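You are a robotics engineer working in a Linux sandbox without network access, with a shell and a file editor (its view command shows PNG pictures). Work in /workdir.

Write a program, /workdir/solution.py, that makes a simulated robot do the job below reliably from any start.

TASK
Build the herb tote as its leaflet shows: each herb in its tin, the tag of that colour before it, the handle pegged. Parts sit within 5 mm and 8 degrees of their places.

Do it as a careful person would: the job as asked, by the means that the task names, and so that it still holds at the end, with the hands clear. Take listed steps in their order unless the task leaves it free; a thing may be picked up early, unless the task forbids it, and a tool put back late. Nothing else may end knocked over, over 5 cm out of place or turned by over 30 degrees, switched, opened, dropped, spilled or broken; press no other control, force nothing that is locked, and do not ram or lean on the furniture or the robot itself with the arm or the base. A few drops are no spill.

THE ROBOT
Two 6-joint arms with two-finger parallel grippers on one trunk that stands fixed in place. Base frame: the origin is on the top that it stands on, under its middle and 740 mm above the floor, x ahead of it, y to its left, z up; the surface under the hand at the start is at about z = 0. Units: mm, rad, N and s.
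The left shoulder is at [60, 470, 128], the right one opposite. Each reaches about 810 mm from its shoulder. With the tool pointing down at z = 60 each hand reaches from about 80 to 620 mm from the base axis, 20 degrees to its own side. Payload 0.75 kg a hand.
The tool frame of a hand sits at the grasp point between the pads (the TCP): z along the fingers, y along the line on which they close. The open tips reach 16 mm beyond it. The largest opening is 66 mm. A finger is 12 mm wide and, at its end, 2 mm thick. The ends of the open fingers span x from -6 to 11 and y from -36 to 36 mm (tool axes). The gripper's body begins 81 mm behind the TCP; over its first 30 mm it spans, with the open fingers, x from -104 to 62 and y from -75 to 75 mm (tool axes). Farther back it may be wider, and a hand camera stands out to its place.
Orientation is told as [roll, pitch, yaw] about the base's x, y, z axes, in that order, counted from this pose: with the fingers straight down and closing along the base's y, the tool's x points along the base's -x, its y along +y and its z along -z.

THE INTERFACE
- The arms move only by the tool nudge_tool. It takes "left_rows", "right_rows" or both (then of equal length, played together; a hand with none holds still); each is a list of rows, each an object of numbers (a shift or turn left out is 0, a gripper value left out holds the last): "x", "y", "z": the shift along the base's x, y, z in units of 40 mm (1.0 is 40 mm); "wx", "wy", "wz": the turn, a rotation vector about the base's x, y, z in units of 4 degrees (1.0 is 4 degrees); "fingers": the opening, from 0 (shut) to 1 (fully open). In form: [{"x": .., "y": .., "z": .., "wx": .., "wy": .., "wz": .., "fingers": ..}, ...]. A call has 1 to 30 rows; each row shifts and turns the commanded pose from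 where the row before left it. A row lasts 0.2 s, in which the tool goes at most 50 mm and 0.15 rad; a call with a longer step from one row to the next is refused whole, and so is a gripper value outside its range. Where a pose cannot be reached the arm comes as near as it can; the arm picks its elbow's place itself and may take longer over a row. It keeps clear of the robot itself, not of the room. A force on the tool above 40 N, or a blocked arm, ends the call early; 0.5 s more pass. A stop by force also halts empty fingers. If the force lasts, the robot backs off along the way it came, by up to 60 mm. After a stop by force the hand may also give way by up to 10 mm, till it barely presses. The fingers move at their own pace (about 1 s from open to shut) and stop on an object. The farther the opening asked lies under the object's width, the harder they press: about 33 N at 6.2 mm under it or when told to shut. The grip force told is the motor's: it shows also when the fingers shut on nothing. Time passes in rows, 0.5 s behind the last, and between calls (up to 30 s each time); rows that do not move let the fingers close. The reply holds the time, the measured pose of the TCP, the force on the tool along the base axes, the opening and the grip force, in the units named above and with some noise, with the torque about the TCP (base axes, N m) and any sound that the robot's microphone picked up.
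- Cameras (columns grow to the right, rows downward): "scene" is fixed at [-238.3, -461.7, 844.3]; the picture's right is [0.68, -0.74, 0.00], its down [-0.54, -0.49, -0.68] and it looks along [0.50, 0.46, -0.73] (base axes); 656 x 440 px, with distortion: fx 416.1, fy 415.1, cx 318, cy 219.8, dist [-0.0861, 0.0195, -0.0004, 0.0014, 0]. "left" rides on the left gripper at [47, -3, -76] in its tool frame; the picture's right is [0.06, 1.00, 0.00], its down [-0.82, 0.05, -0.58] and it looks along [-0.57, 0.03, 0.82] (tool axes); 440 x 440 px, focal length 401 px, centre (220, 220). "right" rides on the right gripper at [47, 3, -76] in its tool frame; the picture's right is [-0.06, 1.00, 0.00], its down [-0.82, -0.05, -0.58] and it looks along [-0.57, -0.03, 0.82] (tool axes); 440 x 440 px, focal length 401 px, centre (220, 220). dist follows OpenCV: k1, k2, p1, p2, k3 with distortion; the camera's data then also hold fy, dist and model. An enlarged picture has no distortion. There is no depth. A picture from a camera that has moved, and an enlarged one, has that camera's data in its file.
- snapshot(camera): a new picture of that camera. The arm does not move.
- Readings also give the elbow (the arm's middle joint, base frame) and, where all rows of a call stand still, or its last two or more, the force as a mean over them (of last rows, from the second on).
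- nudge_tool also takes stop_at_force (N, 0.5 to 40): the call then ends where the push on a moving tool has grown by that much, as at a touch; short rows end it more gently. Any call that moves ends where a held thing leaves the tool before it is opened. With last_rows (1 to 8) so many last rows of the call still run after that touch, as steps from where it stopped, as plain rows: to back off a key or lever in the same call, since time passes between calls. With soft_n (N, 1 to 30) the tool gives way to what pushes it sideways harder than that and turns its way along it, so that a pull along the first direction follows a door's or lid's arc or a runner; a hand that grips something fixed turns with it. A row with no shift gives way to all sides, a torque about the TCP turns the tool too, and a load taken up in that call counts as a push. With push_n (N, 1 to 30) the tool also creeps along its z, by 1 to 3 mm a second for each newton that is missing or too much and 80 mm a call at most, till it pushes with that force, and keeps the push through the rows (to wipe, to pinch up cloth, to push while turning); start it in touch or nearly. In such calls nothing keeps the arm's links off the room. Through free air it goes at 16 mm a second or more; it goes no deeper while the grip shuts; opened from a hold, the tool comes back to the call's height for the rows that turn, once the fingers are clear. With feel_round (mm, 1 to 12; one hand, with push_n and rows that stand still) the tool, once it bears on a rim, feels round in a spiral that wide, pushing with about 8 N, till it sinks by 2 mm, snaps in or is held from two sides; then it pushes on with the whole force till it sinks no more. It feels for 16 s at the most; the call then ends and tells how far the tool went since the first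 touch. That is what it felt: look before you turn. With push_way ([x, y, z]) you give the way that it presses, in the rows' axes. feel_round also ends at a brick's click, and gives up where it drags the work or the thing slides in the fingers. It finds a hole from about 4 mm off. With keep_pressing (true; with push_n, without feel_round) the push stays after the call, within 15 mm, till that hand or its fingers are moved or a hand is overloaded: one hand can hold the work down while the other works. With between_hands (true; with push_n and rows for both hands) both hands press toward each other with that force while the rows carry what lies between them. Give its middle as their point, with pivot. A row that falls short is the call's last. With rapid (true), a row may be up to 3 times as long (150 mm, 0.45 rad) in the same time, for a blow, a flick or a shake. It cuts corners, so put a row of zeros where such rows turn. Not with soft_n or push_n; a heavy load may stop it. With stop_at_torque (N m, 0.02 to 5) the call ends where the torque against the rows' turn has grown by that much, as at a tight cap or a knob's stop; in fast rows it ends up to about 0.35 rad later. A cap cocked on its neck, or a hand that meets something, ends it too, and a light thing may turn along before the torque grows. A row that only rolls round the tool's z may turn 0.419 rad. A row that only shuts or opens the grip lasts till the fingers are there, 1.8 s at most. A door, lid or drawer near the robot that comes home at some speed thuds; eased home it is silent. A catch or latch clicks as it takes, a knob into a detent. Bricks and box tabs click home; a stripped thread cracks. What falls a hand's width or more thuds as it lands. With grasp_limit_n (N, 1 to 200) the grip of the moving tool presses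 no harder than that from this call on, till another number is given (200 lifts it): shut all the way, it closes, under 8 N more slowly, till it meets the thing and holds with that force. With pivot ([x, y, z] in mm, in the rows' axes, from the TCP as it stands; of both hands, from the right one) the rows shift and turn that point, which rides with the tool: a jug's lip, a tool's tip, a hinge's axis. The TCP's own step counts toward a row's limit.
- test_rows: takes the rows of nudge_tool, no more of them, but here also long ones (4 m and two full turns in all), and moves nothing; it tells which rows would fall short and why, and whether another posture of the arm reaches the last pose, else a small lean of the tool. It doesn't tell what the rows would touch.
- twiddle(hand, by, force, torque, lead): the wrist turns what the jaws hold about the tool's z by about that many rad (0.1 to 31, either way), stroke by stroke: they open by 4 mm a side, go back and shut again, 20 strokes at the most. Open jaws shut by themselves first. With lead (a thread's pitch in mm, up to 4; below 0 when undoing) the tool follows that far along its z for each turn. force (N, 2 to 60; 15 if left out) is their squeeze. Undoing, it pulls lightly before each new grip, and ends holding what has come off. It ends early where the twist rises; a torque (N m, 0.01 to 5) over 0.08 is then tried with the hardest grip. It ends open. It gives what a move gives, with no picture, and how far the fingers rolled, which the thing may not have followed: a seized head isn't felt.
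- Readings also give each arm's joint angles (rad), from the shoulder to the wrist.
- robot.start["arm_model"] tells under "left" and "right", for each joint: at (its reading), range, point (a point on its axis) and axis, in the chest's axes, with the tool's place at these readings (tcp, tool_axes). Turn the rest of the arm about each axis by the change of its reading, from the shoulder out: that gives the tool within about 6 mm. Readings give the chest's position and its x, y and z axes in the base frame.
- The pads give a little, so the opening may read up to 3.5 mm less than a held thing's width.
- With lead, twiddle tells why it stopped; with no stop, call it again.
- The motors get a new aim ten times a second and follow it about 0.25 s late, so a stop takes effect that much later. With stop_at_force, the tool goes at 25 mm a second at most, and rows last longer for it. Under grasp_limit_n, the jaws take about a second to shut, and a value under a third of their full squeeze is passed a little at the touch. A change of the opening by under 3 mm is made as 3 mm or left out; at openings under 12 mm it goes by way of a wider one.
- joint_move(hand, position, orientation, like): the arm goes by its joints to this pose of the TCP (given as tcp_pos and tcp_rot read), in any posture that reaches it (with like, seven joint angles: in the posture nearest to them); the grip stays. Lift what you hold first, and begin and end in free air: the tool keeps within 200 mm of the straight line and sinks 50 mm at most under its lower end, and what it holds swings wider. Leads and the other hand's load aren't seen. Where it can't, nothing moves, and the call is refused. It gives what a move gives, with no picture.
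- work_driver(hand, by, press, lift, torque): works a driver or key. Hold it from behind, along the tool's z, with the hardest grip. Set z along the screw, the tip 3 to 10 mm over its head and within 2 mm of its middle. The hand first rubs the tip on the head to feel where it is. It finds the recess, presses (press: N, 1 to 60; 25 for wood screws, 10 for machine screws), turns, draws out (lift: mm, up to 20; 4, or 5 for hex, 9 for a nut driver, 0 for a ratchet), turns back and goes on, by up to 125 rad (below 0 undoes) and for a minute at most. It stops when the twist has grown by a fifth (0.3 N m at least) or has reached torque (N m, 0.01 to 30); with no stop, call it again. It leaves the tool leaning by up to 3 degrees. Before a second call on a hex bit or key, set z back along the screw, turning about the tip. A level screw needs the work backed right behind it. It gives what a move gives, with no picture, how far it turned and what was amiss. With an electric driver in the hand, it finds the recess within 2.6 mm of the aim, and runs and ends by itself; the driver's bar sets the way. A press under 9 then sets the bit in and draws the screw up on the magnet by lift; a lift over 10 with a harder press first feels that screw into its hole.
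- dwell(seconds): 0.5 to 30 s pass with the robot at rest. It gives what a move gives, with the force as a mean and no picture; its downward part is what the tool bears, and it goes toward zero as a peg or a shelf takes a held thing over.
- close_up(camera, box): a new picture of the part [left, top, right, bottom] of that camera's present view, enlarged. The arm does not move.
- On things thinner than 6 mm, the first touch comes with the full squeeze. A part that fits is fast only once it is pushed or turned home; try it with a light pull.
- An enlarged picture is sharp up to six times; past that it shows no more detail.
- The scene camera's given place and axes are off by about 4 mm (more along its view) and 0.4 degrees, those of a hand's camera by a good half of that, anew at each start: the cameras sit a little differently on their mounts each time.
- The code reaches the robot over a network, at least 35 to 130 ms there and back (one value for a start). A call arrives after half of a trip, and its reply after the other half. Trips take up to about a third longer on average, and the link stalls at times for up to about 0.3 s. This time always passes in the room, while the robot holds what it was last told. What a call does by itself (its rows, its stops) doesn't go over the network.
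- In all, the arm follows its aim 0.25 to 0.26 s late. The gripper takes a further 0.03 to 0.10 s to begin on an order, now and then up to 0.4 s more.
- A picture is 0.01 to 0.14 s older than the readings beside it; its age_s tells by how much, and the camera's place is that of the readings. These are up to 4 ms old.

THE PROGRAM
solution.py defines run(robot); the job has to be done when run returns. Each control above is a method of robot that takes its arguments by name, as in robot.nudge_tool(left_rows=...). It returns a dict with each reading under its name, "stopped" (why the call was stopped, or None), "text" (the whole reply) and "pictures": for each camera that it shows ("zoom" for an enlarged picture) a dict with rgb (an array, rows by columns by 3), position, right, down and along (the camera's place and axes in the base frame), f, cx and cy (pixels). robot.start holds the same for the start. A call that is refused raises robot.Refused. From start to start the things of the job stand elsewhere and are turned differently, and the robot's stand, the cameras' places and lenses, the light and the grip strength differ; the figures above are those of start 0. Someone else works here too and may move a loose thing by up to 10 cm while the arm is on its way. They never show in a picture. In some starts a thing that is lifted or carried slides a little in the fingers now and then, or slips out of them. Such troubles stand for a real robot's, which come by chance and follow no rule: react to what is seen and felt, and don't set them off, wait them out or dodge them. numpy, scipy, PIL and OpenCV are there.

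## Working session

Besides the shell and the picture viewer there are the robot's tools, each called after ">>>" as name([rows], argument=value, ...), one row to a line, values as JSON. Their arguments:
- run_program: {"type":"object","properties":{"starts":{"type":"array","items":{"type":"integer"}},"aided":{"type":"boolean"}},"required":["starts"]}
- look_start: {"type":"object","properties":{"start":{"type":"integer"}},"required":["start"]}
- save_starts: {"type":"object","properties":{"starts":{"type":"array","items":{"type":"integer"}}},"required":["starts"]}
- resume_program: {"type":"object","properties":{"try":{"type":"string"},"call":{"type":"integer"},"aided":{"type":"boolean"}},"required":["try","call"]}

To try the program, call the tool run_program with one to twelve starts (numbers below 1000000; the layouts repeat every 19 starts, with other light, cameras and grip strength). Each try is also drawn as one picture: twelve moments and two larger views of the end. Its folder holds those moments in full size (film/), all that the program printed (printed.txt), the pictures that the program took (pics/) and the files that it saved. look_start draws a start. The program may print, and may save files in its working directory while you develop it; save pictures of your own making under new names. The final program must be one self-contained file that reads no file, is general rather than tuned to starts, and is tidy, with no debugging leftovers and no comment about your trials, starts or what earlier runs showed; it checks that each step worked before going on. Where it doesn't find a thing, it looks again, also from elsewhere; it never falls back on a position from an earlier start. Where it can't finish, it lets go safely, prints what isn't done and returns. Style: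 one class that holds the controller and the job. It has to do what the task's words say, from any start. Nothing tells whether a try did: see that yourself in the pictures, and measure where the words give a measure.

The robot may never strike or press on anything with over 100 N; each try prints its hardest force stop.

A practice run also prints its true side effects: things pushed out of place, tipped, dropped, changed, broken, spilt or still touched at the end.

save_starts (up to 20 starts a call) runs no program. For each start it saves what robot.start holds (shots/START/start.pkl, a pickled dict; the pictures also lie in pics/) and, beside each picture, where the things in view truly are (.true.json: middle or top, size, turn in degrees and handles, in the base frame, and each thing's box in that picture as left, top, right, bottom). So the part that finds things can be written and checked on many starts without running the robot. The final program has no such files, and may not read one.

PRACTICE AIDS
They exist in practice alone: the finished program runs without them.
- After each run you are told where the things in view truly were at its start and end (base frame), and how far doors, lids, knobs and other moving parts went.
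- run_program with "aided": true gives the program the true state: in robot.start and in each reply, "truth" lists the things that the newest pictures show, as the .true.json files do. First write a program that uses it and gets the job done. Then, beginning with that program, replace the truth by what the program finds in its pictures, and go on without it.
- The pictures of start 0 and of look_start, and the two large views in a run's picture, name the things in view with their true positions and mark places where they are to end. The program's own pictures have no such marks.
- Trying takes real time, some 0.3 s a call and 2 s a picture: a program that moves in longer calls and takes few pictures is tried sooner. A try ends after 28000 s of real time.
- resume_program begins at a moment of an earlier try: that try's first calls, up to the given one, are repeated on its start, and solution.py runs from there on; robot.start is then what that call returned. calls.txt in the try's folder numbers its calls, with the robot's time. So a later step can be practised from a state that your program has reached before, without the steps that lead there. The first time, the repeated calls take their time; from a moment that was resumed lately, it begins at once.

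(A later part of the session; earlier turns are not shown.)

```bash
cd /workdir; wc -l src/*.py
```

```text
   107 src/00_head.py
   124 src/10_solids.py
   111 src/15_parts.py
    20 src/17_colours.py
    77 src/18_grasps.py
    64 src/19_places.py
   191 src/20_arm.py
   114 src/25_world.py
    69 src/30_camera.py
   139 src/35_survey.py
   143 src/40_fit.py
   232 src/45_find.py
    96 src/47_fallen.py
   216 src/50_plan.py
   231 src/55_track.py
   307 src/60_handle.py
   128 src/70_job.py
  2369 total
```

```bash
cd /workdir; cat src/00_head.py src/15_parts.py src/18_grasps.py src/19_places.py
```

```text
"""Builds the herb tote with two arms, from camera pictures and joint readings.

Lengths are in mm and angles in rad. Poses are 4 x 4 matrices in the base frame.
"""
import functools
import itertools
from types import SimpleNamespace as Record

import cv2
import numpy as np
from scipy.ndimage import map_coordinates
from scipy.spatial import ConvexHull
from scipy.spatial.transform import Rotation

HANDS = ("left", "right")
OTHER = {"left": "right", "right": "left"}
SIDE = {"left": 1.0, "right": -1.0}
X, Y, Z = np.eye(3)

SHOULDER = {hand: np.array([60.0, 470.0 * SIDE[hand], 128.0]) for hand in HANDS}
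UPPER_ARM, FOREARM, HAND_LENGTH = np.array([59.55, 0.0, 300.0]), 300.0, 199.8
JOINT_LOW = np.array([-2.6, -1.6, 0.42, -2.98, 0.16, -2.98])
JOINT_HIGH = np.array([2.6, 1.18, 2.85, 2.98, 2.15, 2.98])
FULL_OPENING, TIP = 66.0, 17.0
SWING = np.array([400, 400, 320, 110, 200, 50])  # about how many mm a radian of each joint moves the hand

# A soft joint rests SAG * load behind its aim, give or take PLAY + PLAY_GAIN * |load|.
SAG = np.array([0.0, -2.6, -2.4, -11.0, -7.0, 0.0]) * 1e-3
PLAY = np.array([2.3, 3.8, 4.5, 2.8, 3.0, 2.8]) * 1e-3
PLAY_GAIN = np.array([0.0, 1.4, 0.4, 0.0, 0.0, 0.0]) * 1e-3

REST = {hand: np.array([0.3 * SIDE[hand], -0.5, 1.6, 0.0, 1.7, 0.0]) for hand in HANDS}
# Where the left camera goes to survey its half of the table (x, y, z), and the spot that it faces (x, y).
SURVEY = np.array([(200, 560, 430, 480, 380), (230, 420, 430, 330, 650), (180, 330, 430, 430, 80),
                   (380, 100, 420, 380, 420), (330, 60, 430, 400, 20), (130, 60, 420, 140, 0),
                   (130, 220, 430, 130, 200), (300, 260, 450, 300, 260), (470, 300, 440, 600, 280),
                   (480, 470, 430, 620, 500), (420, 420, 450, 180, 340), (330, 480, 450, 330, 480),
                   (400, 660, 430, 470, 680), (170, 640, 430, 180, 640), (290, 230, 400, 70, 300)], float)
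AIM_DOUBT = 0.002  # how far a camera's aim may still be off after calibration
LEAFLET_ZONE, LEAFLET_FACING = np.array([590.0, 70.0, 130.0]), np.array([-0.866, 0.0, 0.5])


def require(condition, trouble):
    if not condition:
        raise RuntimeError(trouble)


def unit(v):
    return v / np.maximum(np.linalg.norm(v, axis=-1, keepdims=True), 1e-12)


def joined(records):
    return Record(**{key: np.concatenate([vars(record)[key] for record in records]) for key in vars(records[0])})


def chosen_rows(record, rows):
    return Record(**{key: value[rows] for key, value in vars(record).items()})


def skew(v):
    x, y, z = np.moveaxis(np.asarray(v, float), -1, 0)
    zero = np.zeros_like(x)
    return np.stack([zero, -z, y, z, zero, -x, -y, x, zero], -1).reshape(x.shape + (3, 3))


def spin(vector):
    """The rotation matrices of rotation vectors."""
    angle = np.maximum(np.linalg.norm(vector, axis=-1), 1e-12)[..., None, None]
    cross = skew(vector) / angle
    return np.eye(3) + np.sin(angle) * cross + (1 - np.cos(angle)) * cross @ cross


def about(axis, angle):
    return spin(np.multiply.outer(angle, axis))


def spin_of(rotation):
    return Rotation.from_matrix(rotation).as_rotvec()


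def pose(position=(0, 0, 0), rotation=np.eye(3)):
    position = np.asarray(position, float)
    result = np.zeros(np.broadcast_shapes(position.shape[:-1], rotation.shape[:-2]) + (4, 4))
    result[..., :3, :3], result[..., :3, 3], result[..., 3, 3] = rotation, position, 1
    return result


def inverse(frame):
    back = np.swapaxes(frame[..., :3, :3], -1, -2)
    return pose(-(back @ frame[..., :3, 3:])[..., 0], back)


def apply(frame, points):
    return points @ np.swapaxes(frame[..., :3, :3], -1, -2) + (
        frame[:3, 3] if frame.ndim == 2 else frame[..., None, :3, 3])


def moved(frame, step):
    """A pose shifted by step[:3] and turned about its own origin by step[3:], in base axes."""
    return pose(frame[..., :3, 3] + step[..., :3], spin(step[..., 3:]) @ frame[..., :3, :3])


def step_between(start, end):
    turn = spin_of(end[..., :3, :3] @ np.swapaxes(start[..., :3, :3], -1, -2))
    return np.concatenate([end[..., :3, 3] - start[..., :3, 3], turn], -1)



# -------------------------------------------------------------------- the parts

def depth_in(solids, points):
    """How deep points lie in a set of solids; negative outside."""
    return -np.min([(points @ solid.planes[:, :3].T + solid.planes[:, 3]).max(-1) for solid in solids], axis=0)


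def creases(solids, spacing, least):
    """Points and directions along those edges that remain when solids are joined; at least so many to an edge."""
    rows, turn = [], (np.arange(24) + 0.5) * np.pi / 12
    for a, b in np.concatenate([solid.ridges for solid in solids]):
        along, count = unit(b - a), max(least, round(np.linalg.norm(b - a) / spacing))
        across = unit(np.cross(along, np.eye(3)[np.abs(along).argmin()]))
        points = a + np.outer((np.arange(count) + 0.5) / count, b - a)
        inside = (depth_in(solids, points[:, None] + 0.5 * about(along, turn) @ across) > 0).mean(1)
        rows += [np.r_[point, along] for point in points[(np.abs(inside - 0.5) > 0.1) & (inside < 0.95)]]
    rows = np.array(rows)
    return rows[np.unique(rows[:, :3].round(), axis=0, return_index=True)[1]]


def circle(radius, z, x=0.0, count=24):
    points = ring(radius, 0, count)
    return np.hstack([points + (x, 0, z), np.cross(Z, points) / radius])


def shape(colours, rests, pieces, circles=(), outline=(), spacing=6.0, least=1, block=False):
    """A part's model: convex solids, sharp edges, and the (z, radius) outline of a round one.

    Each of its rests is a rotation vector, a height above the table, and the level at which it shows best.
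    """
    solids, corners = [convex(piece) for piece in pieces], np.vstack(pieces)
    middle, size = (corners.min(0) + corners.max(0)) / 2, np.ptp(corners, axis=0)
    edged = [convex(corners)] if block else solids
    core = middle + size * np.random.default_rng(0).uniform(-0.5, 0.5, (1500, 3))
    return Record(colours=colours.split(), rests=rests, solids=solids, corners=corners, middle=middle, size=size,
                  dots=dots_on(edged, 9.0), core=core[depth_in(solids, core) > 0][:150],
                  outline=np.reshape(outline, (-1, 2)), bulk=gather([(None, np.eye(4), solid) for solid in solids]),
                  edges=np.vstack(([] if len(outline) else [creases(edged, spacing, least)]) + list(circles)))


def both(piece, axis):
    return [piece, piece * (1 - 2 * axis)]


def slab(half, *corners):
    """A prism, 2 * half thick along x, from its (y, z) corners."""
    return np.array([(x, y, z) for x in (-half, half) for y, z in corners], float)


def web(x):
    """The holder's wood between two holes."""
    wedge = np.vstack([box((x - half, x + half), (y,), (0, 16)) for half, y in ((3.75, 9), (22, 28))])
    return [np.clip(piece, -131.5, 131.5) for piece in both(wedge, Y) + [box((x - 3.75, x + 3.75), (-9, 9), (0, 16))]]


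def plug(colours, top, radius):
    """A herb: its root ball, and its leaves as an upright ellipsoid."""
    cuts = [(76 + (top - 76) * height, radius * width) for height, width in ((0, 0.8), (0.4, 1), (0.6, 1), (0.85, 0.75), (1, 0.3))]
    leaves = [drum(lower, low, high, upper) for (low, lower), (high, upper) in zip(cuts, cuts[1:])]
    return shape("soil " + colours, [(UPRIGHT, 0, 70)] + lying(Y, 22), [drum(19, 0, 76, 22)] + leaves,
                 [circle(19, 0)], np.linspace((5, 19.2), (70, 21.8), 14))


def lying(axis, level):
    return [(side * np.pi / 2 * axis, 0, level) for side in (1, -1)]


def kind_of(name):
    return name.rstrip(" 12")


UPRIGHT, TAG_THICKNESS = 0 * Z, 3.0
SLOT_X, SLAT_Y, TIN_X, PEG_X = 151.5, 43.0, (-96.0, -32.0, 32.0, 96.0), 167.5
DECK, NOTCH_Z, HOLE_Z, HEAD_GAP = 14.0, 53.5, 193.25, 3.0
COLOURS, HERBS = ("blue", "pink", "yellow", "white"), ("basil", "sage", "chives", "parsley")
SHAPES = {
    "floor": shape("pine", [(UPRIGHT, 0, 30)],
                   [box((-158, 158), (-42, 42), (0, DECK))] + both(box((-170, 170), (42, 50), (0, 36)), Y)
                   + both(box((158, 170), (-42, 42), (0, 36)), X) + both(box((133, 145), (-42, 42), (DECK, 36)), X)),
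    "holder": shape("brown", [(UPRIGHT, 0, 14)], both(box((-131.5, 131.5), (28, 41), (0, 16)), Y)
                    + [piece for x in range(-128, 129, 64) for piece in web(x)],
                    [circle(28.25, 16, x) for x in TIN_X], block=True),
    "board": shape("green", [(UPRIGHT, 5, 60)] + lying(Y, 10),
                   [box((-6, 6), (-41, 41), (0, 24)), box((-6, 6), (-56, 56), (24, NOTCH_Z)),
                             box((-6, 6), (-38.5, 38.5), (NOTCH_Z, 74)),
                             slab(6, (-34, 74), (34, 74), (21.2, 185), (-21.2, 185)),
                             slab(6, (-21, 201.5), (21, 201.5), (21, 212), (13, 220), (-13, 220), (-21, 212))]
                   + both(box((-6, 6), (47.5, 56), (NOTCH_Z, 74)), Y) + both(box((-6, 6), (10, 21), (185, 201.5)), Y)),
    "slat": shape("pine", [(UPRIGHT, 5, 34)] + lying(X, 7),
                  [box((-172, 172), (-4, 4), (12, 34)), box((-145, 145), (-4, 4), (0, 12))]
                  + both(box((159, 172), (-4, 4), (0, 12)), X), least=4),
    "handle": shape("brown", [(UPRIGHT, 19, 31), (UPRIGHT, 0, 12), (np.pi / 2 * X, 0, 16)],
                    [box((-184, 184), (-9, 9), (-7, 7))],
                    [circle(4.4, z, x, 20) for x in (-PEG_X, PEG_X) for z in (-7, 7)], least=11),
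    "peg": shape("red", [(UPRIGHT, 0, 30), (np.pi * X, 0, 14)] + lying(1.1 * Y, 7),
                 [drum(3.45, 0, 22), drum(7, 22, 37), drum(7, 37, 40, 5)],
                 [circle(1.8, 0, count=6), circle(6.9, 22, count=16), circle(5, 40, count=16)],
                 [(z, 3.45) for z in range(5, 21, 2)] + [(z, 7) for z in range(23, 37, 2)]),
    "stand": shape("brown pine", [(UPRIGHT, 0, 24)], [box((-100, 100), (-52, 52), (0, 26))]),
    "rail": shape("brown", [(UPRIGHT, 0, 6)], [box((-125, 125), (-20, 20), (0, 7)), box((-125, 125), (-4, 4), (7, 33))]),
    "rack": shape("brown", [(UPRIGHT, 0, 6)], [box((-100, 100), (-56, 56), (0, 5))] + both(box((85, 100), (-56, 56), (5, 19)), X)),
    "basil": plug("basil", 126, 23.5), "sage": plug("sage", 132, 23),
    "chives": plug("chives blossom", 148, 21.5), "parsley": plug("parsley", 124, 24.5)}
for colour in COLOURS:
    shades = "yellow lemon" if colour == "yellow" else colour
    SHAPES[colour + " tin"] = shape(shades, [(UPRIGHT, 0, 14), (np.pi / 2 * Y, 0, 30)], [drum(26.5, 0, 80)], [circle(26, 0), circle(26.3, 77.3), circle(25.3, 80)],
                                    [(z, 26) for z in range(6, 76, 5)])
    SHAPES[colour + " tag"] = shape(shades, [(-2.3 * X, 0, 18)],
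                                    [box((-22, 22), (-TAG_THICKNESS, 0), (-19, 19)), box((-12, 12), (0, 13), (1.8, 4.8)),
                                     box((-12, 12), (10.5, 13), (-11, 1.8))], spacing=3.0)


# -------------------------------------------------------------------- the ways to hold a part

def pinch(points, axis, width, bite, cost=0.0, round_one=False):
    """Tool poses, in a part's frame, that close along an axis on these points, the tips `bite` beyond them."""
    side = np.cross(axis, Z if axis[2] == 0 else X)
    turns = about(axis, np.radians(np.arange(0, 360, 15 if round_one else 10))) @ np.c_[side, axis, np.cross(side, axis)]
    turns = about(Z, np.radians(np.arange(0, 360, 15)))[:, None] @ turns if round_one else [turns, turns * [-1, -1, 1]]
    tools = np.vstack([pose(point, np.reshape(turns, (-1, 3, 3))) @ pose((-2.5, 0, bite - TIP)) for point in points])
    return Record(tool=tools, width=np.full(len(tools), float(width)), cost=np.full(len(tools), cost))


def skewed(frame, skew):
    """A part's pose, rolled about its length and raised enough for the lower finger to stay off the table."""
    return pose(16 * abs(skew) * Z) @ frame @ pose(rotation=about(X, skew))


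def hand_balls(opening, load=None):
    """The gripper, and the dots of what it carries, as balls in the tool's frame."""
    fingers = FINGER_DOTS + opening / 2 * Y
    dots = np.vstack([fingers, fingers * [1, -1, 1]] + ([] if load is None else [load]))
    return np.vstack([np.c_[dots, np.zeros(len(dots))], HAND_BALLS + [0, 0, 0, 2]])


def hand_solids(tool, opening):
    fingers = [tool @ pose(side * min(opening, FULL_OPENING) / 2 * Y, np.diag([1, side, 1])) for side in (1, -1)]
    return ([(None, tool, solid) for link, solid in ARM_SOLIDS if link == 5]
            + [(None, finger, solid) for finger in fingers for solid in FINGER])


def hand_gaps(world, tools, openings, enough=12.0):
    """The least distance of the gripper from a world, for each tool pose with its opening."""
    result = np.zeros(len(tools))
    for opening in np.unique(openings):
        balls, chosen = hand_balls(min(opening, FULL_OPENING)), openings == opening
        result[chosen] = gaps(world, apply(tools[chosen], balls[:, :3]), balls[:, 3], enough)
    return result


@functools.cache
def grasps_of(kind):
    """All grasps of a part that the gripper can take without touching it elsewhere.

    On their way the fingers have to clear a span, over a depth: more than the width where leaves are in between.
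    """
    grasps = joined(PINCHES[kind.split()[-1]])
    grasps.span = np.maximum(grasps.width, 50.0 * (kind in HERBS))
    grasps.depth = np.full(len(grasps.width), 50.0 * (kind in HERBS))
    for back, wider, least in ((0, 1, -1), (0, 10, 1.5), (3, 10, 1.5), (8, 10, 1.5), (20, 10, 1.5), (STANDOFF, 66, 4)):
        gap = hand_gaps(SHAPES[kind].bulk, grasps.tool @ pose(-back * Z), grasps.span + wider, 5)
        grasps = chosen_rows(grasps, gap > least)
    return grasps


STANDOFF, RETREAT, LIFT, HOVER = 55.0, 45.0, 40.0, 14.0
PLAYS, RELEASE = (16.0, 8.0), 6.0  # how much wider than a part the fingers open to take it, and to let it go
LEAVES_GIVE = (4.0, 8.0)  # a potted herb yields so far to a hand that brushes it: easily, and at the most
SKEW = 0.2  # the handle rolls into line with fingers that come at it so much askew
HANDOVER, SETBACK, STOPOVER = 4.0, 5.0, 10.0  # their costs, against those of awkward postures and narrow gaps
PINCHES = {
    "holder": [pinch([8 * Z], X, 8.8, 5), pinch([(x, 0, 8) for x in (-64, 64)], X, 8.8, 5, 3)],
    "board": [pinch([211 * Z], X, 12, 7, 0.5), pinch([165 * Z], X, 12, 12), pinch([120 * Z], X, 12, 8, 0.5),
              pinch([202 * Z], Y, 42, 9, 1)],
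    "tin": [pinch([68 * Z, 50 * Z], Y, 52, 9, round_one=True), pinch([25 * Z], Y, 52, 9, 1, True)],
    "slat": [pinch([(x, 0, 30)], Y, 8, bite, abs(x) / 20 + 1.5 * (bite < 6))
             for x in (-64, -8, 0, 8, 64) for bite in (4, 7)] + [pinch([(x, 0, 17) for x in (-70, 0, 70)], Z, 34, 2, 2)],
    "handle": [pinch([(x, 0, 0)], axis, width, 6, abs(x) / 30) for x in (-70, -35, 0, 35, 70)
               for axis, width in ((Y, 18), (Z, 14))],
    "peg": [pinch([33 * Z], Y, 14, 6, round_one=True), pinch([34.5 * Z], Y, 14, 4, 1, True), pinch([26 * Z], Y, 14, 5, 1, True),
            pinch([12 * Z], Y, 6.9, 5, 2, True)],
    "tag": [pinch([(0, -1.5, z) for z in (-12, 0, 12)], X, 44, 6), pinch([(0, -1.5, 13.5), (0, -1.5, -14)], Y, 3, 4.5, 1),
            pinch([(x, -1.5, z) for x in (-17, 17) for z in (-8, 11)], Y, 3, 4, 2),
            pinch([(x, -1.5, 0) for x in (-13, 0, 13)], Z, 38, 6, 0.5), pinch([(0, 11, -2)], X, 24, 5, 1)]}
PINCHES.update(dict.fromkeys(HERBS, [pinch([67 * Z], Y, 43.5, 7, round_one=True), pinch([56 * Z], Y, 43, 8, 0.5, True),
                                     pinch([28 * Z], Y, 41, 8, 1, True)]))
GRIP = {"tin": 20, **dict.fromkeys(HERBS, 13)}  # the squeeze in N for what is soft


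# -------------------------------------------------------------------- the leaflet

def stage(spots, mouths, end, hover, back=Z, start=np.eye(4), board=None):
    """A straight push, against the direction `back`, of a part whose spots have to fit into openings.

    Distances count from the pose `start`: the part waits at `hover`, meets an opening at each mouth and stops at `end`.
    An opening in an end board gives way, as that board can lean.
    """
    return Record(spots=np.array(spots, float), mouths=mouths, end=end, hover=hover, back=back, start=start, board=board)


def way_in(stages, cost=0.0):
    moves = [each.start @ pose(distance * each.back) for each in stages
             for distance in (each.hover, each.mouths[0], (each.mouths[0] + each.end) / 2, each.end)]
    return Record(stages=stages, moves=np.array([pose(35 * Z) @ moves[0]] + moves), cost=cost)


def lowering(spots, mouths, drops):
    """The ways of a part that goes straight down and may be let go at any of these heights."""
    return [way_in([stage(spots, mouths, drop, mouths[0] + HOVER)], 0.15 * (drop - drops[0])) for drop in drops]


def threading(end):
    """The handle goes slanted over one board into the other's hole, is levelled, and is drawn back into the first."""
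    hole = pose((end * SLOT_X, 0, 1.25))
    slanted = hole @ pose(rotation=about(Y, end * SLANT)) @ pose(-end * SLOT_X * X)
    return way_in([stage([end * 182 * X], (38.5,), -50, 50, -end * X, slanted, BOARDS[end > 0]),
                   stage([-end * 182 * X, end * 100 * X], (38.5,), 0, 50, end * X, pose(1.25 * Z), BOARDS[end < 0])])


def fitting(base, at, play, turns, ways, feature=(0, 0, 0)):
    """Where a part belongs: at a spot of its base, or midway between the same feature of two bases.

    It has so much play there, and looks the same after any of the turns.
    """
    return Record(base=base, at=np.array(at, float), play=play, turns=pose(rotation=turns), ways=ways,
                  feature=np.array(feature, float))


SLANT, STROKES = 0.125, (9, -9, 8, -7, 4, -2, 0)  # how the handle is tilted to thread it, and worked to centre it
PEG_HOLES = np.outer((-PEG_X, PEG_X), X)
ONE_WAY, TWO_WAYS, ANY_WAY = (about(Z, np.arange(count) * 2 * np.pi / count) for count in (1, 2, 24))
BOARDS, SLATS, PEGS = ((kind + " 1", kind + " 2") for kind in ("board", "slat", "peg"))
TINS, TAGS = (tuple(colour + kind for colour in COLOURS) for kind in (" tin", " tag"))
STEPS = (("holder",), BOARDS, TINS, HERBS, SLATS, TAGS, ("handle", PEGS[0], "handle", PEGS[1]))
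PLACES = {"holder": fitting(("floor",), DECK * Z, 1, TWO_WAYS, lowering(box((-120, 120), (-41, 41), (0,)), (22,), (0, 3)))}
for name, x in zip(BOARDS, (-SLOT_X, SLOT_X)):
    PLACES[name] = fitting(("floor",), (x, 0, DECK), 0.5, TWO_WAYS, lowering([-25 * Y, 25 * Y], (22,), (0,)))
for name, x in zip(TINS, TIN_X):
    PLACES[name] = fitting(("holder",), x * X, 1.5, ANY_WAY, lowering([0 * Z], (16,), (0, 6)))
for name, tin in zip(HERBS, TINS):
    PLACES[name] = fitting((tin,), 4 * Z, 1.5, ANY_WAY, lowering([0 * Z], (76,), (20, 26, 34, 44)))
for name, y in zip(SLATS, (SLAT_Y, -SLAT_Y)):
    PLACES[name] = fitting(BOARDS, -12 * Z, 0.5, TWO_WAYS,
                           lowering([(x, 0, 8) for x in (-SLOT_X, SLOT_X)], (32.5, 20.5), (0, 8, 14)), (0, y, NOTCH_Z))
for name, x in zip(TAGS, TIN_X):
    PLACES[name] = fitting(("slat 2",), (x, -5.25, 32.2), 1.2, ONE_WAY, lowering([(0, 5, -10)], (21, 13), (0, 5)))
PLACES["handle"] = fitting(BOARDS, -1.25 * Z, 0.8, np.vstack([TWO_WAYS, TWO_WAYS @ about(X, np.pi)]),
                           [threading(-1), threading(1)], HOLE_Z * Z)
for name, x in zip(PEGS, (-PEG_X, PEG_X)):
    PLACES[name] = fitting(("handle",), (x, 0, -15), 0.6, ANY_WAY, lowering([0 * Z], (22,), (0, 5, 10, 14)))
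SEARCH_ORDER = BOARDS + SLATS + ("holder", "handle", "stand", "rack", "rail") + TINS + HERBS + TAGS + PEGS
```

```bash
cd /workdir; cat src/10_solids.py src/17_colours.py src/20_arm.py
```

```text
# -------------------------------------------------------------------- solids

def box(x, y, z):
    return np.array(list(itertools.product(x, y, z)), float)


def ring(radius, z, sides=12):
    angle = np.arange(sides) * 2 * np.pi / sides
    return np.stack([radius * np.cos(angle), radius * np.sin(angle), np.full(sides, float(z))], 1)


def drum(radius, low, high, top=None):
    return np.vstack([ring(radius, low), ring(radius if top is None else top, high)])


def convex(points):
    """A convex solid: its corners, its planes (padded to one count) and the ends of its edges."""
    hull = ConvexHull(points)
    _, first, face = np.unique(hull.equations.round(2) + 0.0, axis=0, return_index=True, return_inverse=True)
    ridges = [np.delete(hull.simplices[a], k) for a, beside in enumerate(hull.neighbors)
              for k, b in enumerate(beside) if a < b and face[a] != face[b]]
    return Record(corners=points[hull.vertices], planes=np.resize(hull.equations[first], (max(14, len(first)), 4)),
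                  ridges=points[np.array(ridges)])


def dots_on(solids, spacing):
    """Points along the edges of solids."""
    dots = [np.linspace(a, b, int(np.linalg.norm(b - a) / spacing) + 2)
            for solid in solids for a, b in solid.ridges]
    return np.unique(np.vstack(dots).round(2), axis=0)


def balls_in(corners, cell):
    """Balls (x, y, z, radius) that fill a box."""
    low, size = corners.min(0), np.ptp(corners, axis=0)
    count = np.ceil(size / cell).astype(int)
    centres = low + (box(*map(range, count)) + 0.5) * size / count
    return np.c_[centres, np.full(len(centres), 0.43 * np.linalg.norm(size / count))]


def gather(placed):
    """Arrays for quick tests, from (owner, pose, solid) entries."""
    planes, low, high = [], [], []
    for _, frame, solid in placed:
        normals, corners = solid.planes[:, :3] @ frame[:3, :3].T, apply(frame, solid.corners)
        planes.append(np.c_[normals, solid.planes[:, 3] - normals @ frame[:3, 3]])
        low.append(corners.min(0))
        high.append(corners.max(0))
    return Record(owners=[entry[0] for entry in placed], planes=np.array(planes, np.float32).reshape(-1, 14, 4),
                  low=np.reshape(low, (-1, 3)), high=np.reshape(high, (-1, 3)))


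def gaps(world, points, radii, enough=25.0):
    """For each set of balls, its least distance from the solids of a world, up to `enough`."""
    result = np.full(points.shape[:-1], enough, np.float32)
    flat, least = np.ascontiguousarray(points.reshape(-1, 3).T, np.float32), result.reshape(-1)
    radii = np.broadcast_to(radii, result.shape).reshape(-1).astype(np.float32)
    low, high = flat - (radii + enough), flat + (radii + enough)
    for k in np.flatnonzero(((world.low < high.max(1)) & (world.high > low.min(1))).all(1)):
        near = np.flatnonzero(low[2] < world.high[k, 2])
        for axis in (1, 0):
            near = near[(low[axis, near] < world.high[k, axis]) & (high[axis, near] > world.low[k, axis])]
        if len(near):
            sides = np.maximum(world.planes[k, :, :3] @ flat[:, near] + world.planes[k, :, 3:], -99)
            outside = np.maximum(world.low[k, :, None] - flat[:, near], flat[:, near] - world.high[k, :, None])
            bounds = np.linalg.norm(np.maximum(outside, 0), axis=0)
            distance = np.maximum(sides.max(0), np.where(bounds > 0, bounds, -99))
            least[near] = np.minimum(least[near], distance - radii[near])
    return result.min(-1)


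def burial(world, eye, points, slack=0.0):
    """For each point: what share of its way to the eye lies behind the solids, shrunk by `slack`."""
    result = np.zeros(len(points), np.float32)
    rays = (eye - points).astype(np.float32)
    middle, radius = (world.low + world.high) / 2, np.linalg.norm(world.high - world.low, axis=1) / 2
    along = np.clip((middle - eye) @ unit(-rays).T, 0, np.linalg.norm(rays, axis=1))
    miss = ((middle - eye) ** 2).sum(1)[:, None] - 2 * along * ((middle - eye) @ unit(-rays).T) + along ** 2
    for k, close in enumerate(miss < radius[:, None] ** 2):
        near = np.flatnonzero(close)
        if len(near):
            normals = world.planes[k, :, :3]
            depth, rate = normals @ points[near].T + world.planes[k, :, 3:] + slack, normals @ rays[near].T
            cross = -depth / np.where(np.abs(rate) < 1e-6, 1e-6, rate)
            enter = np.where(rate <= -1e-6, cross, 0).max(0, initial=0)
            leave = np.where(rate > -1e-6, cross, 1).min(0, initial=1)
            result[near] = np.maximum(result[near], leave * (enter < leave))
    return result


def hidden(world, eye, points, slack=0.0):
    return burial(world, eye, points, slack) > 0


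# -------------------------------------------------------------------- the robot's shape

def finger_piece(*sections):
    """A stretch of the finger on the +y side of the shut gripper, from (z, x range, y range) cuts."""
    return convex(np.vstack([box(x, y, (z,)) for z, x, y in sections]))


FINGER_CUTS = ((TIP, (-1, 8), (0, 1.8)), (0, (-9, 13), (1.5, 9.5)), (-30, (-22, 20), (4, 24.5)),
               (-45, (-27, 28), (5.5, 28)), (-68, (-21, 21), (7.5, 28)))
FINGER = [finger_piece(a, b) for a, b in zip(FINGER_CUTS, FINGER_CUTS[1:])]
FINGER_DOTS = dots_on(FINGER, 7.0)
# Boxes of the arm: index of the link frame, corners, size of the balls that stand for the box.
ARM_BOXES = ((1, box((-22, 22), (-50, 50), (-25, 75)), 60), (1, box((-17, 17), (-22, 22), (75, 270)), 50),
             (1, box((-22, 85), (-50, 50), (265, 328)), 60), (2, box((-24, 24), (-52, 52), (-25, 80)), 55),
             (2, box((-20, 20), (-24, 24), (80, 215)), 48), (3, box((-26, 26), (-36, 36), (-90, 22)), 40),
             (4, box((-30, 30), (-33, 33), (0, 75)), 40), (5, box((-40, 16), (-22, 22), (-132, -96)), 30),
             (5, box((-22, 22), (-75, 75), (-96, -68)), 22), (5, box((22, 63), (-12, 12), (-98, -72)), 21),
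             (5, box((-112, -62), (-22, 22), (-135, -90)), 26), (5, box((-62, -40), (-16, 16), (-132, -112)), 32))
ARM_SOLIDS = [(link, convex(corners)) for link, corners, _ in ARM_BOXES]
ARM_BALLS = [(link, balls_in(corners, cell)) for link, corners, cell in ARM_BOXES]
HAND_BALLS = np.vstack([balls for link, balls in ARM_BALLS if link == 5])
FOOT = [convex(drum(106, 0, 22)), convex(drum(68, 22, 82)), convex(drum(60, 82, 150)),
        convex(box((-205, -60), (-48, 48), (0, 72)))]
TRUNK = [convex(drum(47, 0, 50)), convex(drum(40, 50, 115)),
         convex(np.vstack([ring(27, 90), ring(28, 580) - 160 * X])), convex(box((-190, -60), (-60, 60), (580, 760)))]
TABLE = convex(box((-400, 900), (-1200, 1200), (-200, 0)))
UNSEEN = [convex(box((x, 900), (-1200, 1200), (0, z))) for x, z in ((-100, 175), (370, 285), (690, 1200))]
OUTSKIRTS = [convex(box((200, 900), y, (0, 290))) for y in ((-1200, -640), (780, 1200))]
CLUTTER_HEIGHT = 75.0



# -------------------------------------------------------------------- the colours

# Logarithms of brightness against the table, of red over green and of blue over green; then their spreads:
# of the brightness, of the colour's strength, of its hue.
PALETTE = {"table": (-0.05, 0.055, -0.06, 0.23, 0.045, 0.028), "black": (-1.0, -0.02, 0.03, 0.5, 0.07, 0.07),
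           "white": (0.65, 0.015, -0.03, 0.25, 0.04, 0.03), "pine": (0.25, 0.21, -0.32, 0.4, 0.08, 0.028),
           "brown": (-0.05, 0.31, -0.34, 0.4, 0.09, 0.028), "green": (0.25, -0.16, -0.2, 0.4, 0.06, 0.04),
           "red": (-0.2, 0.98, -0.08, 0.35, 0.22, 0.07), "blue": (0.2, -0.31, 0.3, 0.45, 0.11, 0.06),
           "pink": (0.3, 0.43, 0.19, 0.45, 0.13, 0.05), "yellow": (0.2, 0.13, -0.92, 0.45, 0.22, 0.06),
           "soil": (-1.0, 0.16, -0.15, 0.28, 0.07, 0.05), "basil": (-0.65, -0.57, -1.2, 0.4, 0.22, 0.08),
           "sage": (-0.85, 0.18, 0.37, 0.4, 0.11, 0.06), "chives": (-0.55, -0.42, -0.62, 0.4, 0.17, 0.06),
           "blossom": (0.15, 0.3, 0.28, 0.4, 0.1, 0.04), "parsley": (-1.25, -0.62, -0.74, 0.35, 0.22, 0.1),
           "lemon": (0.75, -0.01, -0.5, 0.22, 0.14, 0.04)}
PAPER = 230.0
WOODS = ("pine", "brown")
CELL, VOXEL, LIGHT_CELL = 2.5, 4.0, 20.0
TABLE_LOW, TABLE_HIGH = np.array([-40.0, -620.0]), np.array([720.0, 760.0])
PARKING = ((40, -470), (540, 470))  # the table is sure to reach from one arm's foot to the other's
class ToteBuilder:
    """The controller and the job."""

    def __init__(self, robot):
        self.robot, self.mishaps = robot, (RuntimeError, ValueError, LookupError, robot.Refused)
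        self.random = np.random.default_rng(0)
        self.offset = {hand: np.zeros(6) for hand in HANDS}
        self.shift = {hand: np.zeros(3) for hand in HANDS}
        self.shoulder = dict(SHOULDER)
        self.told, self.read, self.width, self.aim = {}, {}, {}, {}
        self.take_readings(robot.start)
        self.way = {hand: np.zeros(6) for hand in HANDS}
        for hand in HANDS:
            self.aim[hand] = self.read[hand] + self.lead(hand, self.read[hand], np.zeros(6))
        self.parts, self.held, self.fallen, self.troubles, self.room, self.built = {}, {}, {}, {}, [], []
        self.setbacks = {hand: [] for hand in HANDS}
        self.give = LEAVES_GIVE[0]
        self.given_mount = {"scene": np.eye(4)}
        for hand in HANDS:
            self.given_mount[hand] = inverse(self.tool(hand)) @ self.given_pose(robot.start["pictures"][hand])
        self.mount = dict(self.given_mount)
        self.lens = {camera: robot.start["pictures"][camera] for camera in self.mount}

    # ---------------------------------------------------------------- kinematics

    def links(self, hand, q):
        """The frames of turret, upper arm, forearm, wrist fork, wrist and tool."""
        shifts = (self.shoulder[hand], 0 * Z, UPPER_ARM, FOREARM * Z, 0 * Z, HAND_LENGTH * Z)
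        frames = []
        for index, (shift, axis) in enumerate(zip(shifts, (Z, Y, Y, Z, Y, Z))):
            joint = pose(shift, about(axis, q[..., index]))
            frames.append(frames[-1] @ joint if frames else joint)
        return frames

    def tool(self, hand, q=None):
        return self.links(hand, self.joints(hand) if q is None else q)[-1]

    def motors(self, hand, told):
        return self.solve(hand, pose(self.shift[hand] + self.shoulder[hand] - SHOULDER[hand]) @ told)

    def joints(self, hand):
        return self.read[hand] + self.offset[hand]

    def solve(self, hand, tool):
        """The joint angles for tool poses; a pose beyond reach gives a stretched arm."""
        wrist = tool[..., :3, 3] - HAND_LENGTH * tool[..., :3, 2] - self.shoulder[hand]
        upper, crook = np.linalg.norm(UPPER_ARM), np.arctan2(UPPER_ARM[0], UPPER_ARM[2])
        cosine = ((wrist ** 2).sum(-1) - upper ** 2 - FOREARM ** 2) / (2 * upper * FOREARM)
        bend = np.arccos(np.clip(cosine, -1, 1))
        turret = np.arctan2(wrist[..., 1], wrist[..., 0])
        lean = np.arctan2(np.hypot(wrist[..., 0], wrist[..., 1]), wrist[..., 2])
        lean = lean - np.arctan2(FOREARM * np.sin(bend), upper + FOREARM * np.cos(bend))
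        rest = about(Y, -lean - bend) @ about(Z, -turret) @ tool[..., :3, :3]
        return np.stack([turret, lean - crook, bend + crook,
                         np.arctan2(rest[..., 1, 2], rest[..., 0, 2]),
                         np.arccos(np.clip(rest[..., 2, 2], -1, 1)),
                         np.arctan2(rest[..., 2, 1], -rest[..., 2, 0])], -1)

    def leeway(self, hand, q):
        """How far the joints are from their nearest limit, or the wrist from the turret's axis; negative beyond it."""
        read, lean = q - self.offset[hand], q[..., 1]
        outreach = UPPER_ARM[0] * np.cos(lean) + UPPER_ARM[2] * np.sin(lean) + FOREARM * np.sin(lean + q[..., 2])
        return np.minimum(np.minimum(read - JOINT_LOW, JOINT_HIGH - read).min(-1), (outreach - 80) / 400)

    def jacobian(self, hand, q, point):
        frames = self.links(hand, q)
        axes = np.array([frame[:3, k] for frame, k in zip(frames, (2, 1, 1, 2, 1, 2))])
        origins = np.array([frame[:3, 3] for frame in frames])
        return np.hstack([np.cross(axes, point - origins), axes]).T

    def lead(self, hand, q, way):
        """By how much the aim has to lead the joints while they move that way."""
        frames = self.links(hand, q)
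        elbow, wrist, tool = frames[2][..., :3, 3], frames[3][..., :3, 3], frames[5]
        masses = ((0.8, 0.3 * SHOULDER[hand] + 0.7 * elbow, 1), (0.32, 0.67 * elbow + 0.33 * wrist, 2),
                  (0.41, 0.2 * elbow + 0.8 * wrist, 3),
                  (0.9, wrist + 85 * tool[..., :3, 2] - 12 * tool[..., :3, 0], 5))
        load = np.zeros(q.shape)
        for joint, (frame, k) in enumerate(zip(frames, (2, 1, 1, 2, 1, 2))):
            moment = sum(mass * (at - frame[..., :3, 3]) for mass, at, last in masses if last >= joint)
            load[..., joint] = 9.81e-3 * (moment[..., 0] * frame[..., 1, k] - moment[..., 1] * frame[..., 0, k])
        return SAG * load + way * (PLAY + PLAY_GAIN * np.abs(load))

    # ---------------------------------------------------------------- motion

    def call(self, name, **arguments):
        reply = getattr(self.robot, name)(**arguments)
        if "left_tcp_pos" in reply:
            self.take_readings(reply)
        return reply

    def take_readings(self, reply):
        for hand in HANDS:
            turn = Rotation.from_euler("xyz", reply[hand + "_tcp_rot"]).as_matrix() @ np.diag([-1, 1, -1])
            self.told[hand] = pose(reply[hand + "_tcp_pos"], turn)
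            self.read[hand] = self.motors(hand, self.told[hand])
            self.width[hand] = reply[hand + "_gripper_width"]

    def send(self, hand, aims):
        """Plays a list of joint aims as rows. Tells whether all of them ran."""
        start = self.aim[hand]
        chain = [start]
        for aim in aims:
            step = step_between(*self.tool(hand, np.array([chain[-1], aim])))
            count = int(max(np.linalg.norm(step[:3]) / 46, np.linalg.norm(step[3:]) / 0.14)) + 1
            chain += list(np.linspace(chain[-1], aim, count + 1)[1:])
        tools = self.tool(hand, np.array(chain))
        steps = step_between(tools[:-1], tools[1:]) / np.repeat([40, np.radians(4)], 3)
        rows = [dict(zip(("x", "y", "z", "wx", "wy", "wz"), step.tolist())) for step in steps]
        for first in range(0, len(rows), 30):
            reply = self.call("nudge_tool", **{hand + "_rows": rows[first:first + 30]})
            if reply["stopped"] or "reach" in reply["text"]:
                self.aim[hand] = self.read[hand].copy()
                return False
        self.aim[hand] = chain[-1]
        return True

    def follow(self, hand, path, pace=36.0, learn=0.6):
        """Moves along joint waypoints, at most `pace` mm a row, making up for sag and friction."""
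        points = np.vstack([self.joints(hand), path])
        steps = np.diff(points, axis=0)
        lengths = np.abs(steps) @ SWING
        lengths = np.maximum(lengths, 260 * np.abs(steps).max(1)) / pace
        marks = np.r_[0, np.cumsum(lengths + 1e-9)]
        count = int(np.ceil(marks[-1] * 1.2))
        share = np.arange(1, count + 1) / count
        along = marks[-1] * (share - 0.06 * np.sin(2 * np.pi * share))
        wanted = np.stack([np.interp(along, marks, points[:, j]) for j in range(6)], 1) - self.offset[hand]
        leads = [self.lead(hand, wanted, way) for way in (-1, 1)]
        at, aim, way, driven, aims = self.read[hand], self.aim[hand], self.way[hand], np.zeros(6, bool), []
        for q, down, up in zip(wanted, *leads):
            moving = np.abs(q - at) > 1.5e-4
            way, at = np.where(moving, np.sign(q - at), way), np.where(moving, q, at)
            aim, driven = np.where(moving, q + np.where(way > 0, up, down), aim), driven | moving
            aims.append(aim)
        if not self.send(hand, aims + aims[-1:]):
            for holder in list(self.held):
                self.check_hold(holder)
            return False
        self.way[hand] = way
        now = self.read[hand]
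        self.aim[hand] = aim + learn * driven * (now + self.lead(hand, now, way) - aim)
        return True

    def settle(self, hand, goal, points, within=0.6, tries=6, loose=0 * Z):
        """Brings points of the tool to where they are at a goal pose, moving only joints worth their friction."""
        point, squash = apply(goal, points.mean(0)), np.eye(3) - 0.85 * np.outer(loose, loose)
        levers = np.vstack([squash @ np.c_[np.eye(3), -skew(arm)] for arm in apply(goal, points) - point])
        weight = np.linalg.cholesky(levers.T @ levers / len(points) + np.diag(np.repeat([0, 200], 3))).T
        for attempt in range(tries + 1):
            q = self.joints(hand)
            error = weight @ step_between(self.tool(hand) @ pose(points.mean(0)), goal @ pose(points.mean(0)))
            if np.linalg.norm(error) < within or attempt == tries or (attempt > 1 and np.linalg.norm(error) > 5):
                break
            jacobian = weight @ self.jacobian(hand, q, point)
            reach = np.linalg.norm(jacobian, axis=0)
            best, change = error @ error, None
            for chosen in map(np.array, itertools.product((False, True), repeat=6)):
                used = jacobian * chosen
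                step = np.linalg.solve(used.T @ used + np.eye(6), used.T @ error)
                doubt = chosen * reach * np.where(step * self.way[hand] > 0, 1.0e-3, 1.4e-3)
                cost = np.sum((used @ step - error) ** 2) + doubt @ doubt
                if cost < best - 1e-9:
                    best, change = cost, step
            if change is None or not self.follow(hand, [q + change]):
                break
        return np.linalg.norm(error)

    def line(self, hand, start, end, spacing=8.0):
        """Joint waypoints along the straight way between two tool poses."""
        step = step_between(start, end)
        count = int(max(np.linalg.norm(step[:3]), 150 * np.linalg.norm(step[3:])) / spacing) + 1
        return self.solve(hand, moved(start, np.arange(1, count + 1)[:, None] / count * step))

    def glide(self, hand, goal, pace=14.0, learn=0.6):
        """Goes straight to a tool pose. The other hand makes way if it is empty."""
        path, other = self.line(hand, self.tool(hand), goal), gather(self.arm_solids(OTHER[hand]))
        if self.clearance(hand, path, other, hand_balls(self.width[hand], self.load(hand))).min() < 14:
            self.rest(OTHER[hand])
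        return self.follow(hand, path, pace, learn)

    def set_fingers(self, hand, opening, squeeze=200):
        """Opens or shuts a hand; with that many newtons at most."""
        if abs(min(opening, FULL_OPENING) - self.width[hand]) > 2:
            rows = [{"fingers": float(min(opening / FULL_OPENING, 1))}, {}, {}]
            self.call("nudge_tool", **{hand + "_rows": rows}, grasp_limit_n=squeeze)

    def relax(self, hand):
        """Takes the strain out of the joints, so that the arm neither presses nor springs away."""
        self.send(hand, [self.read[hand] + self.lead(hand, self.read[hand], np.zeros(6))] * 2)
```

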